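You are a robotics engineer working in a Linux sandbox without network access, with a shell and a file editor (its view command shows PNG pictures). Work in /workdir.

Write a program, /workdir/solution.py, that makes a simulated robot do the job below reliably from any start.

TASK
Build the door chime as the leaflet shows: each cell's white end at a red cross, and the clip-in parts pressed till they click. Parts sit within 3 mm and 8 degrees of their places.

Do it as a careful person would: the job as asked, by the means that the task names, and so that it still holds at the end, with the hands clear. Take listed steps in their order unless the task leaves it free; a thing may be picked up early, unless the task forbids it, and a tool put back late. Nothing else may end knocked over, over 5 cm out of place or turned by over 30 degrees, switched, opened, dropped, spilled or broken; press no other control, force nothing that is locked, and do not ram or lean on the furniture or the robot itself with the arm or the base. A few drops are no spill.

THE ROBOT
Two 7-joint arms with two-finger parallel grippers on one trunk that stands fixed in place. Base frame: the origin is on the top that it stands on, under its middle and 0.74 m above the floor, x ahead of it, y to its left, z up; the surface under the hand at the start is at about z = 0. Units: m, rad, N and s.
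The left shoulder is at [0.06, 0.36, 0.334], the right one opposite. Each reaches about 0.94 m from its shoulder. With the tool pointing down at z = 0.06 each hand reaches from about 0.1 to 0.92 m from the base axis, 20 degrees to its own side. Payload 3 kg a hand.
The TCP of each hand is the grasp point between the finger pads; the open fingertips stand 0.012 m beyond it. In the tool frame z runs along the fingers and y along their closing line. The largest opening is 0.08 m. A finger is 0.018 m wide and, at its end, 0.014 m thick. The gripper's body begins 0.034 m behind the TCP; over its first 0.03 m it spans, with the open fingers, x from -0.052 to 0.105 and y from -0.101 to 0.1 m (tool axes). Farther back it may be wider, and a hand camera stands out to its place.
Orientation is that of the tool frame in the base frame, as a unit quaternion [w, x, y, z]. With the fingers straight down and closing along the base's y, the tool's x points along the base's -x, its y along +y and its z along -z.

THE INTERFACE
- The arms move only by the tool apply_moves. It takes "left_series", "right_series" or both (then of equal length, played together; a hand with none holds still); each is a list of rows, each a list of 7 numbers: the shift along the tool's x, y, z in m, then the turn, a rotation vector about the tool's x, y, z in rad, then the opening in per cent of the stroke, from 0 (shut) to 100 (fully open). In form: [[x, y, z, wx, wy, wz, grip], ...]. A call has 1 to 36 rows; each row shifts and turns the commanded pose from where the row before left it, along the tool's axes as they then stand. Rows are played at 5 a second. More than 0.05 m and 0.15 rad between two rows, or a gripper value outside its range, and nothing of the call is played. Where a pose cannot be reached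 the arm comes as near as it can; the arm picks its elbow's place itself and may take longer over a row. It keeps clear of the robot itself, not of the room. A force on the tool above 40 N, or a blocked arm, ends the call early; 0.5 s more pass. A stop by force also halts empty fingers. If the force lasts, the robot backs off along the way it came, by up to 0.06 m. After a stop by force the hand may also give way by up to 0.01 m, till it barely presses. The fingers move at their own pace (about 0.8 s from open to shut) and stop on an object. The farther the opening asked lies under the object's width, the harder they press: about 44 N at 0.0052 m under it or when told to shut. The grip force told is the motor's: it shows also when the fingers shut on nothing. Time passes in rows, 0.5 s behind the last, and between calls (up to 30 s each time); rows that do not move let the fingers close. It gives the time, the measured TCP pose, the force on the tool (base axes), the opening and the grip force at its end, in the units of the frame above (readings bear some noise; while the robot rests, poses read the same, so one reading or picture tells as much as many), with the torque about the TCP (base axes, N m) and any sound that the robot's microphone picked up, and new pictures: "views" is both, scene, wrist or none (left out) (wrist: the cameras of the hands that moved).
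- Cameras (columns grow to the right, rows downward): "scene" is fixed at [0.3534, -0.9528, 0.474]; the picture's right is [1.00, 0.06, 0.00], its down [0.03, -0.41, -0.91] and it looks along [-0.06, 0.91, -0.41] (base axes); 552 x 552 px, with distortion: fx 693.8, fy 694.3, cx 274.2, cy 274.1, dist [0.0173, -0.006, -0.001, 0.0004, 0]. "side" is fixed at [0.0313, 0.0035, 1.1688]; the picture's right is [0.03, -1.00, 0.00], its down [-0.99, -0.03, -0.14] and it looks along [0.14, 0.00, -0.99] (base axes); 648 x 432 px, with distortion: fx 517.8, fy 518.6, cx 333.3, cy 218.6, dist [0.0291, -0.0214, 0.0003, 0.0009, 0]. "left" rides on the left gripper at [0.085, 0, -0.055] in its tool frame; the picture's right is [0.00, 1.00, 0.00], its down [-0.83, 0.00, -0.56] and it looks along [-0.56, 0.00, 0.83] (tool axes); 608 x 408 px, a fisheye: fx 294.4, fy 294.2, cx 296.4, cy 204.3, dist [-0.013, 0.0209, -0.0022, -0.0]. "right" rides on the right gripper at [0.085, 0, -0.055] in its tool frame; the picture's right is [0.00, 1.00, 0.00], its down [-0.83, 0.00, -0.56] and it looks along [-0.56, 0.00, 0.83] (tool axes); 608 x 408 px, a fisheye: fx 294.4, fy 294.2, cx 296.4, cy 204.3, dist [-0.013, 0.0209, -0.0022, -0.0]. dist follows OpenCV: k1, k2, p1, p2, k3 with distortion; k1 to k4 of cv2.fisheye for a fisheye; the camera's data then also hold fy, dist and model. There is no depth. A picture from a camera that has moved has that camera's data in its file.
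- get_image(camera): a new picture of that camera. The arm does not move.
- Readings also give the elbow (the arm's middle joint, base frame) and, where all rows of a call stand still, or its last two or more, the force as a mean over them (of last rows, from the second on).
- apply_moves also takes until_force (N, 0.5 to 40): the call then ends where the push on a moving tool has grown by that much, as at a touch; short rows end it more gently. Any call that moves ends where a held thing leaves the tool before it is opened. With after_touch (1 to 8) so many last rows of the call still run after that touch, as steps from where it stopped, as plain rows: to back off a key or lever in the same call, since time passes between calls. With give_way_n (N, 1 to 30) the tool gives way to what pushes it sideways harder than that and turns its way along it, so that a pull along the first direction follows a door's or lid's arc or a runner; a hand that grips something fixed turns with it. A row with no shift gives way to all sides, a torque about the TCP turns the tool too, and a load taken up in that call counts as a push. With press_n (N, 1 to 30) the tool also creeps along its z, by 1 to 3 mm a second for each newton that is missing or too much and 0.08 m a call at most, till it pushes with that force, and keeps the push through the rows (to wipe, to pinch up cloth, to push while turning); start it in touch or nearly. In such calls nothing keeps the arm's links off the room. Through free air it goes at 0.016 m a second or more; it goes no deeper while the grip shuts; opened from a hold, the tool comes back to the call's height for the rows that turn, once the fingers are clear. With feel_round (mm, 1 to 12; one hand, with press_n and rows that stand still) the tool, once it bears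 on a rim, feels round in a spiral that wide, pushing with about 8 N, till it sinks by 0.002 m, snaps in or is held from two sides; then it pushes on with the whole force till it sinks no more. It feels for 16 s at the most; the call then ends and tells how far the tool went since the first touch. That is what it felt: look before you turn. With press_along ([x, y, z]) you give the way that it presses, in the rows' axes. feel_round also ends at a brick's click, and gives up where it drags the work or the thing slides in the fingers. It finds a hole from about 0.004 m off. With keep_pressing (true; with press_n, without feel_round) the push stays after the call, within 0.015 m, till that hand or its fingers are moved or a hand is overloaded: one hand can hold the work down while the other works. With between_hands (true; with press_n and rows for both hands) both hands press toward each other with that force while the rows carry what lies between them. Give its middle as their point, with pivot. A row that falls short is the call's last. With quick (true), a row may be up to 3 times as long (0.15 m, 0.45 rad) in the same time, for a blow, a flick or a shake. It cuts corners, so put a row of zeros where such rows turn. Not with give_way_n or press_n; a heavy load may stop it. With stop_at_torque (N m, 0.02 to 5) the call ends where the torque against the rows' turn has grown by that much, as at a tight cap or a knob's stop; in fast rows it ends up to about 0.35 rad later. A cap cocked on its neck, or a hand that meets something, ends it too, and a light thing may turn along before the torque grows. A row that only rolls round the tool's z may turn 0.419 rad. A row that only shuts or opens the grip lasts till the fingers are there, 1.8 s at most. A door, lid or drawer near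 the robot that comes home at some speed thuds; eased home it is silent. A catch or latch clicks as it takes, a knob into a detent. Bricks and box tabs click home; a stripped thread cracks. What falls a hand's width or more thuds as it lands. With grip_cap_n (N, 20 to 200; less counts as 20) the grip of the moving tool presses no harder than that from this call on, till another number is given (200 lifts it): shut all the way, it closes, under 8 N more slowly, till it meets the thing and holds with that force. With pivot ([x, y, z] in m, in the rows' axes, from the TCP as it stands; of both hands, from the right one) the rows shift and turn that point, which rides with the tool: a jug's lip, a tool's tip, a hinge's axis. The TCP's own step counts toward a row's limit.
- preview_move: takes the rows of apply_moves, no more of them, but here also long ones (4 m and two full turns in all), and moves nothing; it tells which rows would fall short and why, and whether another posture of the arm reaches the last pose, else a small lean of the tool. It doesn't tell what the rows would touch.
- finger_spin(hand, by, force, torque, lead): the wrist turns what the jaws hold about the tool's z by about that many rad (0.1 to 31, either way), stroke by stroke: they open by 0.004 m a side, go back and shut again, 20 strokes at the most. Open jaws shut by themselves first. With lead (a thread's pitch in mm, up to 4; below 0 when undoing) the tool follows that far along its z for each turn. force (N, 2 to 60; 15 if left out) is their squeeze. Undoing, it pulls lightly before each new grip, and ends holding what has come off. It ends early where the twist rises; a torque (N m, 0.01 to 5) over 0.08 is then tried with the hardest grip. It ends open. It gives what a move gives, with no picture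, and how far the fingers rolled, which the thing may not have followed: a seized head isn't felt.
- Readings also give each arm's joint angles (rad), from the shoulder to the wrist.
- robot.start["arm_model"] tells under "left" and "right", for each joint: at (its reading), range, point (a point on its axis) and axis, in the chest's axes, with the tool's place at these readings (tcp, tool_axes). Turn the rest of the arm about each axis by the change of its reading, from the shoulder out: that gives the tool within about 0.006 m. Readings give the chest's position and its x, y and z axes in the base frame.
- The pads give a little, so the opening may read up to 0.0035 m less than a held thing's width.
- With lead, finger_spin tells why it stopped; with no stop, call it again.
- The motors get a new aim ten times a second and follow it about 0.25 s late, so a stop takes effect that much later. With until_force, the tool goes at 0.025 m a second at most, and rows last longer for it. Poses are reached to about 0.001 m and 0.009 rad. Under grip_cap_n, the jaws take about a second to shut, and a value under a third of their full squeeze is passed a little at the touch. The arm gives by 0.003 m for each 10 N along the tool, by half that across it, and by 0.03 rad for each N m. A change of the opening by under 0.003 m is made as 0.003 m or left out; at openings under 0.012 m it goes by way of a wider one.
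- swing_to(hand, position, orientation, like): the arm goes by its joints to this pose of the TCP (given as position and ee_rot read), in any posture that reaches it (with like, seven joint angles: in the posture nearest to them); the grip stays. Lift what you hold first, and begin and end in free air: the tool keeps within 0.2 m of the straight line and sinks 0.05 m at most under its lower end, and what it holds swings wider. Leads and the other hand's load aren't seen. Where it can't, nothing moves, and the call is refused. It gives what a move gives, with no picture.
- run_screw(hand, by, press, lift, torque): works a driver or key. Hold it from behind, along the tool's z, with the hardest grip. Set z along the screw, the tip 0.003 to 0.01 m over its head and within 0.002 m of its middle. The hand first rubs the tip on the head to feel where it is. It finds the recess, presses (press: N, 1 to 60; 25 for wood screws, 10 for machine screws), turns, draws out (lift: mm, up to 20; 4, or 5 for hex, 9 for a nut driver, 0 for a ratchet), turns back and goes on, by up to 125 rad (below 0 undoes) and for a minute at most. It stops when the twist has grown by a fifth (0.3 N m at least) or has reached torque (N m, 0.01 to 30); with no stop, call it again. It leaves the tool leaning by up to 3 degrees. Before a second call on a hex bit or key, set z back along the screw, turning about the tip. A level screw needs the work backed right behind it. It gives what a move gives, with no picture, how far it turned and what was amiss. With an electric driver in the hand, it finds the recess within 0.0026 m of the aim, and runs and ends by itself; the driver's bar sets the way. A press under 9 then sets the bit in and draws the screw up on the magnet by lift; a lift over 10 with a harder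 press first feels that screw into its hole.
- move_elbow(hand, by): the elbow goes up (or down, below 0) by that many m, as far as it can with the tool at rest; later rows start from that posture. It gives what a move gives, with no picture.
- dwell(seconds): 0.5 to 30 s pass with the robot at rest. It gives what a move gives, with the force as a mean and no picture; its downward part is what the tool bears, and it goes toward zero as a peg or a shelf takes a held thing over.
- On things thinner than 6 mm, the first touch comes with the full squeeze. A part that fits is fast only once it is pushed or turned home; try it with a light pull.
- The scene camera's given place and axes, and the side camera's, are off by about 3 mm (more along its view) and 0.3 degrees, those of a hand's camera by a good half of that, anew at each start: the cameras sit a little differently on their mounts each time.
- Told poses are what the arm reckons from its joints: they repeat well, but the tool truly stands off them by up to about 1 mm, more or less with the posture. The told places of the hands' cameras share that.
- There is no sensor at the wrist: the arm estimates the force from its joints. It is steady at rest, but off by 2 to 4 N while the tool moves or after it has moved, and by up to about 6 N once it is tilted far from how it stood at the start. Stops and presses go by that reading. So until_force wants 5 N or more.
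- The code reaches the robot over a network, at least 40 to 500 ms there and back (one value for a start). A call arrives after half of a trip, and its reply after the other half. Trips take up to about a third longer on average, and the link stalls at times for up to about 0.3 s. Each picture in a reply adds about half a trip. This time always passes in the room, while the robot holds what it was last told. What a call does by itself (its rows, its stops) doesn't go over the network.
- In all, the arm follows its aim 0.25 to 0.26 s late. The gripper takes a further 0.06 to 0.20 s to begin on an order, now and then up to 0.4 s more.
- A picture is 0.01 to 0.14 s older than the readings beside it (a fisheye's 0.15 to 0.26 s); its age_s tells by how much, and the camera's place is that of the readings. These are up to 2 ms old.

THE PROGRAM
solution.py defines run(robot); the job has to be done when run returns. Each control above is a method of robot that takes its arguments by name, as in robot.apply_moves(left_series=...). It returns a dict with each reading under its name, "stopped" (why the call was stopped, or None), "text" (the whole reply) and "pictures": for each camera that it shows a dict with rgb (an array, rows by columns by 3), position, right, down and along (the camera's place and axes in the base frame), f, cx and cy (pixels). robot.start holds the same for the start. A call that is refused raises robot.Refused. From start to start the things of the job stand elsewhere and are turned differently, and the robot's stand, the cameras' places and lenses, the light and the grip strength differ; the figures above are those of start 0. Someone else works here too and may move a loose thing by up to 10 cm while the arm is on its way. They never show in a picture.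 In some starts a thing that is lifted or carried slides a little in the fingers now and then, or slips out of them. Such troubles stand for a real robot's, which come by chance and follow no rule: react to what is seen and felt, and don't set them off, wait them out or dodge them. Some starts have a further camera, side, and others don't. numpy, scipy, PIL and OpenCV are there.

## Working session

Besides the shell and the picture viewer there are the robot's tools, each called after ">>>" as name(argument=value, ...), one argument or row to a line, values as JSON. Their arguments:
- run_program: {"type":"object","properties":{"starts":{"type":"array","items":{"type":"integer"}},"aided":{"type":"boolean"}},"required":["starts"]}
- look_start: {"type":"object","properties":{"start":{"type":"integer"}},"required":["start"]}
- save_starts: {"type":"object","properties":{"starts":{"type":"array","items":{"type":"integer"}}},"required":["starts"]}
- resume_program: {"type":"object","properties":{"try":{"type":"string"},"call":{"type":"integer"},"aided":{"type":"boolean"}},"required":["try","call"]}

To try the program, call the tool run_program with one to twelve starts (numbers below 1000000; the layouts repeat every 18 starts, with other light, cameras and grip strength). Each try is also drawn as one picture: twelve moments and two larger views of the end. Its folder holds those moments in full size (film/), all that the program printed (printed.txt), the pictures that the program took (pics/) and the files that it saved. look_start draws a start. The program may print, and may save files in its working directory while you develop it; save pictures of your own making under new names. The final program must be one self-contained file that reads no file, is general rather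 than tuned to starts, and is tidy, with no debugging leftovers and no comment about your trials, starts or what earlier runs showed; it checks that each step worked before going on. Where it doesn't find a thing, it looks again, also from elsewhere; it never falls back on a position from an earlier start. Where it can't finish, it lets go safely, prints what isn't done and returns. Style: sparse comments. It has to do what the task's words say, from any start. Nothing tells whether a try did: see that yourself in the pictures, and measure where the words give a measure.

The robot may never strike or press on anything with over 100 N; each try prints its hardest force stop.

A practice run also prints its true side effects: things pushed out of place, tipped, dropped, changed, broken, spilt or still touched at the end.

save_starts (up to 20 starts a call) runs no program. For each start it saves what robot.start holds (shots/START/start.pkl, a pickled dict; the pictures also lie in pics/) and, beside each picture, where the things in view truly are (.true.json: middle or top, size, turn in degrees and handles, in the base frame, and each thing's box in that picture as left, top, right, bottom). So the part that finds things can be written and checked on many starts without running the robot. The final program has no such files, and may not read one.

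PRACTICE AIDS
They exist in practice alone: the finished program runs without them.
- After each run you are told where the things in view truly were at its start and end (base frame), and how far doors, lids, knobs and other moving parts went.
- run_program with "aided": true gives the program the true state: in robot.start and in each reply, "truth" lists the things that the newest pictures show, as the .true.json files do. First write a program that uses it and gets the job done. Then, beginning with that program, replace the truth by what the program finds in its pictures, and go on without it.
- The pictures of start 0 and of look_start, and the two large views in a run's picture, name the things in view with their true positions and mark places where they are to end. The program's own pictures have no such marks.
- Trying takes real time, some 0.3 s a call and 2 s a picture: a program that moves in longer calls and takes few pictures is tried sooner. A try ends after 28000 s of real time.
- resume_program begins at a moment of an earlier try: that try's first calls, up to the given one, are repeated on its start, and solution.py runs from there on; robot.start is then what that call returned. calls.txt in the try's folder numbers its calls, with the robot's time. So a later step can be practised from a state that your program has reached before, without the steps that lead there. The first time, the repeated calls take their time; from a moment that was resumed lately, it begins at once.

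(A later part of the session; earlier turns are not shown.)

```bash
cd /workdir && cat > pb.py <<'EOF'
"""planner test for fallen bars: python pb.py range"""
from pt import *
from scipy.optimize import linprog
def settle(kind,at,yaw,boxes):
    g=np.stack(np.meshgrid(np.linspace(-1,1,101)*kind.body[0],np.linspace(-1,1,14)*.013),-1).reshape(-1,2)
    P=at*[1,1,0]+g@yawed(yaw).T[:2]; h=np.zeros(len(P))
    for z in np.arange(.001,.06,.001): h[boxes.distances(P+z*EZ).min(1)==0]=z
    r=linprog([1,0,0],A_ub=-np.c_[np.ones(len(g)),g],b_ub=-h,bounds=[(None,None)]*3).x
    R=yawed(yaw)@rot(-np.arctan(r[1])*EY)@rot(np.arctan(r[2])*EX)@rot(np.pi/2*EX)
    return face_up(kind,frame(at*[1,1,0]+(r[0]+.0015)*EZ,R)@frame(-kind.centre))
def case(seed):
    rng=np.random.default_rng(seed); b=bench(seed%18); n=12+rng.integers(2)
    for kind,place in STEPS[:n]:
        c=[p for p in b.loose if p.kind is kind]
        if c: b.loose.remove(c[0])
        b.seated.append((kind,place))
    kind,place=STEPS[n]; part=[p for p in b.loose if p.kind is kind][0]; part.checked=True; part.sigma=ASKEW
    boxes=b.room(b.arms[0],part).detail; s=rng.uniform(-.1,1.1); yaw0=np.arctan2(*part.pose[1::-1,0])
    while True:
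        at=part.centre+((b.plate@place)[:3,3]-part.centre)*s+rng.normal(0,.03,3); yaw=yaw0+rng.normal(0,.4)
        q=settle(kind,at,yaw,boxes)
        if abs(q[2,0])<.4 and q[2,2]<.85: break
    part.pose=q; t=time.process_time(); out=''; c0=part.centre; d='pitch %.0f roll %.0f'%(np.arcsin(q[2,0])/DEG,np.arcsin(q[2,2])/DEG)
    if q[2,2]<.3: part.pose=flattened(kind,q)
    for n in range(3):
        pl=Planner(b,part,easy=True); m=pl.toward(place)
        if not m: pl=Planner(b,part); m=pl.toward(place); out+='*'
        if not m: out+=' FAIL seatings %d'%len(pl.last_moves); break
        if m.then: out+='P'; break
        part.pose=kind.resting(EY,np.arctan2(*m.pose[1::-1,0]),apply(m.pose,kind.centre)); out+='L'
    return '%d %s s=%.1f %s %s %s cpu %.0f'%(seed,kind.name,s,(c0*1e3).round(),d,out,time.process_time()-t)
if __name__=='__main__':
    for s in eval(sys.argv[1]): print(case(s),flush=True)
EOF
export OMP_NUM_THREADS=1; timeout 500 python pb.py "range(0,60)" > /tmp/pb1 & timeout 500 python pb.py "range(60,120)" > /tmp/pb2; wait; cat /tmp/pb1 /tmp/pb2 | awk '{print $(NF-2)}' | sort | uniq -c; grep -h "FAIL\|\*" /tmp/pb1 /tmp/pb2; cat /tmp/pb1 /tmp/pb2 | awk '$NF>12'
```

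```text
      2 *LP
      1 8
     25 LP
     92 P
37 long tone bar s=0.7 [303. 327.  31.] pitch -14 roll 19 *LP cpu 1
53 short tone bar s=0.8 [447.  10.   8.] pitch -1 roll 22 * FAIL seatings 8 cpu 0
114 long tone bar s=0.1 [362. 311.  11.] pitch 0 roll 37 *LP cpu 1
```

```bash
cd /workdir && cat > exp/e13.py <<'EOF'


class Enough(Exception): pass
RNG = [None]; RACK = {}; LIMIT = [0]
def _insert(self, arm, move):
    part = arm.held; rng = RNG[0]; kind = part.kind
    if _clock[0] > LIMIT[0]:
        note('CYCLE DONE (last)')
    else:
        note('CYCLE DONE')
    for _ in range(8):
        s = rng.uniform(0.0, 0.95)
        at = RACK[kind] + (move.pose[:3, 3] - RACK[kind]) * s + rng.normal(0, 0.015, 3); at[2] = rng.uniform(0.06, 0.13)
        pose = frame(at, yawed(rng.normal(0, 0.35), move.pose[:3, :3]))
        try:
            self.go(arm, pose @ inverse(part.in_hand)); break
        except Trouble as trouble:
            note('no drop place', trouble)
            if not self.still_holds(arm): raise
    note('FORCED DROP', kind.name, s, arm.pose[:3, 3])
    arm.opening = 0.015; arm.play([arm.pose] * 2)
    arm.opening = 0.0; arm.play([arm.pose])
    if _clock[0] > LIMIT[0]: raise Enough
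    raise Trouble('forced drop')
Builder.insert = _insert
_adv = Builder.advance
def _advance(self, kind, place, shunned):
    if _clock[0] > LIMIT[0] + 70: raise Enough
    return _adv(self, kind, place, shunned)
Builder.advance = _advance
_rep = Arm.take
def _take3(self, reply):
    if reply.get('pictures') and reply.get('truth'):
        for t in reply['truth']:
            if 'tone bar' in t['name']: note('      truth', {k: v for k, v in t.items() if k != 'box'})
    return _rep(self, reply)
Arm.take = _take3

def run(robot):
    RNG[0] = np.random.default_rng(int(abs(robot.start['left_position'][0]) * 1e5) + 1)
    builder = Builder(robot)
    try:
        builder.survey()
        for part in builder.loose: RACK[part.kind] = part.centre
        for step, limit in ((13, 420), (12, 760)):
            LIMIT[0] = limit
            try:
                builder.install(*STEPS[step])
            except Enough:
                builder.free_hands()
                if STEPS[step][0] in builder.missing():
                    with contextlib.suppress(Trouble):
                        builder.inspect(builder.choose(*STEPS[step]))
                if step == 13: STEPS[-1] = STEPS[12]; SHORT_BAR.name = SHORT_BAR.name
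            except Trouble as trouble:
                print('GAVE UP', step, trouble)
                builder.free_hands()
    except Trouble as trouble:
        print('stopped', trouble)
EOF
python - <<'EOF'
s=open('/workdir/exp/e13.py').read().replace("                if step == 13: STEPS[-1] = STEPS[12]; SHORT_BAR.name = SHORT_BAR.name\n","")
open('/workdir/exp/e13.py','w').write(s)
s=open('/workdir/fake.py').read()
if 'EXTRA' not in s:
    s=s.replace("+open(W+'/exp/log.py').read()","+open(W+'/exp/log.py').read()+(open(W+'/'+os.environ['EXTRA']).read() if os.environ.get('EXTRA') else '')")
    open('/workdir/fake.py','w').write(s)
EOF
export OMP_NUM_THREADS=1; EXTRA=exp/e13.py NOSAVE=1 ./fk.sh /tmp/o "4 - 1" "7 - 2"; cat /tmp/o | cut -c1-200; grep -h "CYCLE\|FORCED\|move \|PRINT" /tmp/fk/4-1/log.txt | cut -c1-160
```

```text
[4 - 1] forced drop; trying again
[4 - 1] forced drop; trying again
[4 - 1] forced drop; trying again
[4 - 1] forced drop; trying again
[4 - 1] forced drop; trying again
[4 - 1] forced drop; trying again
[4 - 1] RESULT 4 - 1 seated 0 clock 847 real 125 {'no way': 3, 'again': 6, 'COLLISION': 12, 'FALL': 8, '[v': 98}
[7 - 2] forced drop; trying again
[7 - 2] forced drop; trying again
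[7 - 2] the short tone bar is not where it was; trying again
[7 - 2] the short tone bar is not where it was; trying again
[7 - 2] the short tone bar is not where it was; trying again
[7 - 2] no short tone bar is to be seen; trying again
[7 - 2] no short tone bar is to be seen; trying again
[7 - 2] forced drop; trying again
[7 - 2] RESULT 7 - 2 seated 0 clock 796 real 157 {'again': 8, 'COLLISION': 1, 'FALL': 4, '[v': 133}
  93.3 move short tone bar left (500.0 305.2 19.0 mm) (0 0 1) -> (395.0 20.0 18.0 mm) (0 0 1) True False
 104.7 CYCLE DONE
 112.3 FORCED DROP short tone bar 0.33 (483.3 200.9 124.9 mm)
 115.7 PRINT forced drop; trying again
 127.6 move short tone bar left (474.4 185.7 16.3 mm) (0 1 0) -> (461.3 546.5 6.5 mm) (0 1 0) False False
 179.0 move short tone bar left (449.9 540.0 1.5 mm) (0 1 0) -> (395.0 20.0 18.0 mm) (0 0 1) False True
 213.1 CYCLE DONE
 221.4 FORCED DROP short tone bar 0.28 (509.0 254.6 101.5 mm)
 224.8 PRINT forced drop; trying again
 259.3 move short tone bar left (488.3 526.6 1.5 mm) (0 1 0) -> (395.0 20.0 18.0 mm) (0 0 1) False True
 294.4 CYCLE DONE
 306.8 FORCED DROP short tone bar 0.205 (488.3 305.9 117.0 mm)
 310.2 PRINT forced drop; trying again
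 344.9 move short tone bar left (662.3 443.6 1.5 mm) (0 1 0) -> (395.0 20.0 18.0 mm) (0 0 1) False True
 379.7 CYCLE DONE
 388.8 FORCED DROP short tone bar 0.934 (419.2 66.7 92.9 mm)
 392.2 PRINT forced drop; trying again
 448.0 move short tone bar right (139.4 121.9 1.5 mm) (0 1 0) -> (437.0 -540.0 4.0 mm) (0 1 0) False False
 495.6 move short tone bar right (450.1 -540.2 1.5 mm) (0 1 0) -> (395.0 20.0 18.0 mm) (0 0 1) False True
 532.8 CYCLE DONE (last)
 543.1 FORCED DROP short tone bar 0.00144 (473.4 318.6 92.7 mm)
 563.0 move long tone bar left (449.8 305.0 19.0 mm) (0 0 1) -> (295.0 20.1 18.0 mm) (0 0 1) True False
 574.9 CYCLE DONE
 579.7 FORCED DROP long tone bar 0.484 (363.1 196.1 125.3 mm)
 583.1 PRINT forced drop; trying again
 619.1 move long tone bar right (122.9 130.6 1.5 mm) (0 1 0) -> (437.0 -540.0 4.0 mm) (0 1 0) False False
 660.8 move long tone bar right (450.1 -539.8 1.5 mm) (0 1 0) -> (295.0 20.1 18.0 mm) (0 0 1) False True
 697.3 CYCLE DONE
 731.0 FORCED DROP long tone bar 0.19 (416.2 296.7 125.2 mm)
 734.4 PRINT forced drop; trying again
 755.8 move long tone bar left (332.6 548.1 1.5 mm) (0 1 0) -> (295.0 20.1 18.0 mm) (0 0 1) False True
 800.8 CYCLE DONE (last)
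 819.0 FORCED DROP long tone bar 0.52 (365.7 174.8 92.2 mm)
```

```bash
cd /workdir && grep -v "swing" /tmp/fk/7-2/log.txt | awk '$1>215 && $1<640' | cut -c1-150 | grep -v "\[v" | head -70; grep -h COLLI /tmp/fk/4-1/log.txt | cut -c1-120
```

```text
 215.7 spot 0.303 (502.1 -257.8 20.0 mm) 76
 225.8 spot 0.0121 (873.1 -662.4 20.0 mm) 8
 230.1 spot 0.251 (370.2 -193.5 20.0 mm) 178
 232.9 spot 0.29 (491.4 -255.7 20.0 mm) 66
 241.8 spot 0.24 (496.1 -257.2 20.0 mm) 72
 245.8 spot 0.337 (207.1 180.0 20.0 mm) 146
 248.5 spot 0.333 (317.8 109.5 20.0 mm) 34
 251.2 spot 0.00544 (710.4 37.4 20.0 mm) 50
 255.0 spot 0.00132 (318.6 225.9 20.0 mm) 92
 257.8 spot 0.0533 (426.6 240.4 20.0 mm) 90
 260.5 spot 0 (424.6 219.4 20.0 mm) 0
 265.4 spot 0.0541 (299.7 -210.5 20.0 mm) 156
 273.1 spot 0.503 (470.1 -322.6 20.0 mm) 90
 275.6 bar 0.509 (469.2 -339.1 20.0 mm) 92
 281.4 bar 0.509 (469.2 -339.1 20.0 mm) 92
 281.4    measured 0.478 <(471.9 -337.0 18.2 mm) 0 1.78e-15>
 290.1 bar 0.532 (473.7 -337.6 20.0 mm) 90
 290.1    measured 0.482 <(472.0 -338.5 17.9 mm) -0.0207 0.027>
 297.5 bar 0.532 (473.7 -337.6 20.0 mm) 90
 297.5    measured 0.481 <(472.0 -337.3 18.0 mm) -0.0365 0.0507>
 297.5 PRINT the short tone bar is not where it was; trying again
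 304.6 spot 0.495 (471.1 -336.1 20.0 mm) 88
 308.2 spot 0.574 (470.1 -346.6 20.0 mm) 90
 311.6 bar 0.506 (468.6 -346.6 20.0 mm) 90
 317.3 bar 0.506 (468.6 -346.6 20.0 mm) 90
 317.3    measured 0.474 <(472.0 -333.4 18.4 mm) 0 0.0145>
 326.0 bar 0.532 (473.1 -336.1 20.0 mm) 90
 326.0    measured 0.483 <(472.2 -336.8 17.9 mm) -0.0199 0.0551>
 332.0 bar 0.532 (473.1 -336.1 20.0 mm) 90
 332.0    measured 0.481 <(472.2 -337.6 17.9 mm) -0.036 0.0535>
 332.0 PRINT the short tone bar is not where it was; trying again
 338.8 spot 0.468 (473.1 -328.6 20.0 mm) 90
 342.1 spot 0.519 (471.7 -343.6 20.0 mm) 88
 345.5 bar 0.47 (468.2 -328.7 20.0 mm) 92
 350.6 bar 0.489 (308.4 -204.8 20.0 mm) 176
 350.6    measured 0 False
 354.9 bar 0.489 (308.4 -204.8 20.0 mm) 176
 354.9    measured 0 False
 364.6 bar 0.489 (308.4 -204.8 20.0 mm) 176
 364.6    measured 0 False
 364.6 PRINT the short tone bar is not where it was; trying again
 370.7 spot 0.34 (300.7 -201.1 20.0 mm) 0
 374.0 spot 0.328 (469.5 -324.2 20.0 mm) 92
 376.7 spot 0.33 (473.2 -327.1 20.0 mm) 88
 379.6 spot 0.263 (491.4 -252.3 20.0 mm) 64
 382.6 spot 0.258 (474.2 -322.7 20.0 mm) 90
 387.6 spot 0.0291 (707.5 -450.2 20.0 mm) 162
 392.1 spot 0.28 (390.6 -194.1 20.0 mm) 0
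 394.8 spot 0.267 (299.1 -194.1 20.0 mm) 0
 398.1 spot 0.304 (491.3 -257.1 20.0 mm) 70
 414.1 spot 0.34 (205.5 179.1 20.0 mm) 144
 416.8 spot 0.202 (393.9 159.2 20.0 mm) 32
 421.5 spot 0.00532 (501.8 330.0 20.0 mm) 100
 425.3 spot 0.0429 (310.2 223.3 20.0 mm) 70
 428.2 spot 0.0108 (374.2 193.7 20.0 mm) 118
 430.8 spot 0 (424.6 219.4 20.0 mm) 0
 435.8 spot 0.0376 (229.7 -134.9 20.0 mm) 74
 443.2 spot 0.402 (297.1 -199.5 20.0 mm) 178
 448.0 spot 0.231 (475.2 -325.6 20.0 mm) 88
 451.6 spot 0.0927 (410.1 -466.7 20.0 mm) 84
 454.3 spot 0.145 (370.8 -521.6 20.0 mm) 178
 457.0 spot 0.0202 (447.1 -520.8 20.0 mm) 146
 457.0     ! search raised no short tone bar is to be seen
 457.0 PRINT no short tone bar is to be seen; trying again
 462.2 spot 0.185 (271.6 -107.1 20.0 mm) 90
 467.3 spot 0.314 (258.1 -29.1 20.0 mm) 90
 470.1 spot 0.278 (492.6 -257.0 20.0 mm) 68
 474.9 spot 0.31 (401.4 161.5 20.0 mm) 30
 477.8 spot 0.287 (256.1 -39.6 20.0 mm) 90
 483.9 spot 0.028 (561.2 -537.1 20.0 mm) 32
 139.7       FAKE COLLISION long tone bar (474.3 185.7 23.6 mm)
 187.5       FAKE COLLISION table (418.9 593.9 11.7 mm)
 267.1       FAKE COLLISION table (537.3 564.3 11.8 mm)
 353.4       FAKE COLLISION table (651.7 504.5 11.7 mm)
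 461.0       FAKE COLLISION table (139.3 122.2 11.7 mm)
 463.6       FAKE COLLISION table (139.3 122.2 11.3 mm)
 507.3       FAKE COLLISION table (450.1 -478.2 11.7 mm)
 635.4       FAKE COLLISION table (114.9 174.9 11.7 mm)
 672.1       FAKE COLLISION table (450.1 -477.6 11.7 mm)
 674.7       FAKE COLLISION table (450.1 -477.6 11.3 mm)
 771.7       FAKE COLLISION table (400.6 522.0 11.7 mm)
 774.3       FAKE COLLISION table (400.6 522.0 11.3 mm)
```

```bash
cd /workdir && grep -v "swing" /tmp/fk/7-2/log.txt | awk '($1>150 && $1<216) || ($1>483 && $1<720)' | cut -c1-150 | grep -v "\[v" | head -90
```

```text
 155.0 locate [0.2 -0.6 0.0 mm | 0.0 -0.0 0.0 deg] 0.987
 158.2 at part [0.0 -0.0 -0.0 mm | 0.0 -0.0 0.0 deg]
 158.2       FAKE grasp short tone bar pad 0.18
 158.2       FAKE COLLISION long tone bar (424.8 76.1 22.7 mm)
 159.8 width -0.0013
 180.6 taker [0.0 0.0 -0.0 mm | 0.0 0.0 0.0 deg]
 180.6       FAKE grasp short tone bar pad 0.45
 182.2 taker 0.00188 0.0247
 184.8 CYCLE DONE
 197.3 FORCED DROP short tone bar 0.849 (403.0 -16.2 96.4 mm)
 197.3       FAKE FALL short tone bar 0.0664
 199.1    stop: None | heard: thud | F [0.0, 0.0, 0.0] z 96.4 w 15.0
 200.7 PRINT forced drop; trying again
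 203.5 spot 0.341 (272.5 -121.2 20.0 mm) 90
 206.8 spot 0.208 (412.4 -117.6 20.0 mm) 86
 209.7 spot 0.257 (501.3 -239.3 20.0 mm) 70
 212.7 spot 0.33 (151.8 214.8 20.0 mm) 146
 215.7 spot 0.303 (502.1 -257.8 20.0 mm) 76
 483.9 spot 0.028 (561.2 -537.1 20.0 mm) 32
 504.5 spot 0.287 (390.6 -194.1 20.0 mm) 0
 507.2 spot 0.351 (273.6 -111.6 20.0 mm) 90
 510.0 spot 0.261 (427.0 -45.9 20.0 mm) 144
 523.6 spot 0.341 (174.7 201.8 20.0 mm) 146
 526.2 spot 0.204 (393.9 159.2 20.0 mm) 32
 530.9 spot 0.00557 (501.8 330.0 20.0 mm) 100
 534.8 spot 0.0462 (310.2 223.3 20.0 mm) 70
 537.6 spot 0.011 (374.2 193.7 20.0 mm) 118
 540.2 spot 0 (424.6 219.4 20.0 mm) 0
 545.1 spot 0.036 (231.4 -135.1 20.0 mm) 72
 552.5 spot 0.405 (297.1 -199.5 20.0 mm) 178
 557.2 spot 0.23 (475.2 -325.6 20.0 mm) 88
 560.9 spot 0.0904 (410.1 -466.7 20.0 mm) 84
 563.5 spot 0.145 (400.8 -522.7 20.0 mm) 178
 566.2 spot 0.0195 (447.1 -520.8 20.0 mm) 146
 566.2     ! search raised no short tone bar is to be seen
 566.2 PRINT no short tone bar is to be seen; trying again
 572.3 spot 0.194 (271.6 -56.1 20.0 mm) 90
 577.2 spot 0.307 (258.1 -29.1 20.0 mm) 90
 580.1 spot 0.279 (493.1 -255.6 20.0 mm) 68
 584.8 spot 0.31 (403.8 156.6 20.0 mm) 24
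 587.7 spot 0.286 (256.1 -38.1 20.0 mm) 90
 593.9 spot 0.0291 (561.2 -537.1 20.0 mm) 32
 609.1 spot 0.287 (390.6 -194.1 20.0 mm) 0
 611.8 spot 0.352 (273.6 -111.6 20.0 mm) 90
 615.6 spot 0.26 (424.8 -47.2 20.0 mm) 146
 626.9 spot 0.341 (152.8 214.8 20.0 mm) 146
 629.6 spot 0.206 (313.2 113.3 20.0 mm) 28
 634.3 spot 0.0063 (501.8 330.0 20.0 mm) 100
 638.2 spot 0.0426 (310.2 223.3 20.0 mm) 70
 641.0 spot 0.0119 (374.2 193.7 20.0 mm) 118
 643.6 spot 0 (424.6 219.4 20.0 mm) 0
 648.5 spot 0.0362 (231.4 -135.1 20.0 mm) 72
 656.0 spot 0.401 (297.1 -199.5 20.0 mm) 178
 660.6 spot 0.23 (475.2 -325.6 20.0 mm) 88
 664.3 spot 0.0983 (415.1 -467.8 20.0 mm) 80
 666.9 spot 0.145 (378.3 -521.9 20.0 mm) 178
 669.6 spot 0.0199 (442.4 -519.5 20.0 mm) 154
 669.6     ! search raised no short tone bar is to be seen
 678.1 locate [-0.2 -1.0 0.0 mm | 0.0 0.0 0.2 deg] 0.999
 678.1 move long tone bar right (449.8 205.0 19.0 mm) (0 0 1) -> (295.1 -80.1 18.0 mm) (0 0 1) True False
 687.6 locate [0.7 -0.3 0.0 mm | 0.0 0.0 -0.2 deg] 1
 691.4 at part [-0.0 0.0 0.0 mm | 0.0 -0.0 0.0 deg]
 691.4       FAKE grasp long tone bar pad 0.45
 693.0 width -0.00186
 694.4 CYCLE DONE
 699.4 FORCED DROP long tone bar 0.368 (398.5 122.0 140.4 mm)
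 699.4       FAKE BARFALL 1
 702.8 PRINT forced drop; trying again
 719.3 spot 0.943 (413.6 107.0 20.0 mm) 96
```

```bash
cd /workdir && python - <<'EOF'
from ed import sub
sub('h_bench.py', "        if score > 0.5:\n            self.loose.append(Part(kind, flattened", "        if score > 0.55:\n            self.loose.append(Part(kind, flattened")
sub('c_xchart.py', "    if score < 0.5:\n        return None", "    if score < 0.57:\n        return None")
EOF
./build.sh exp/log.py exp/e13.py
```

```text
2444 solution.py
```

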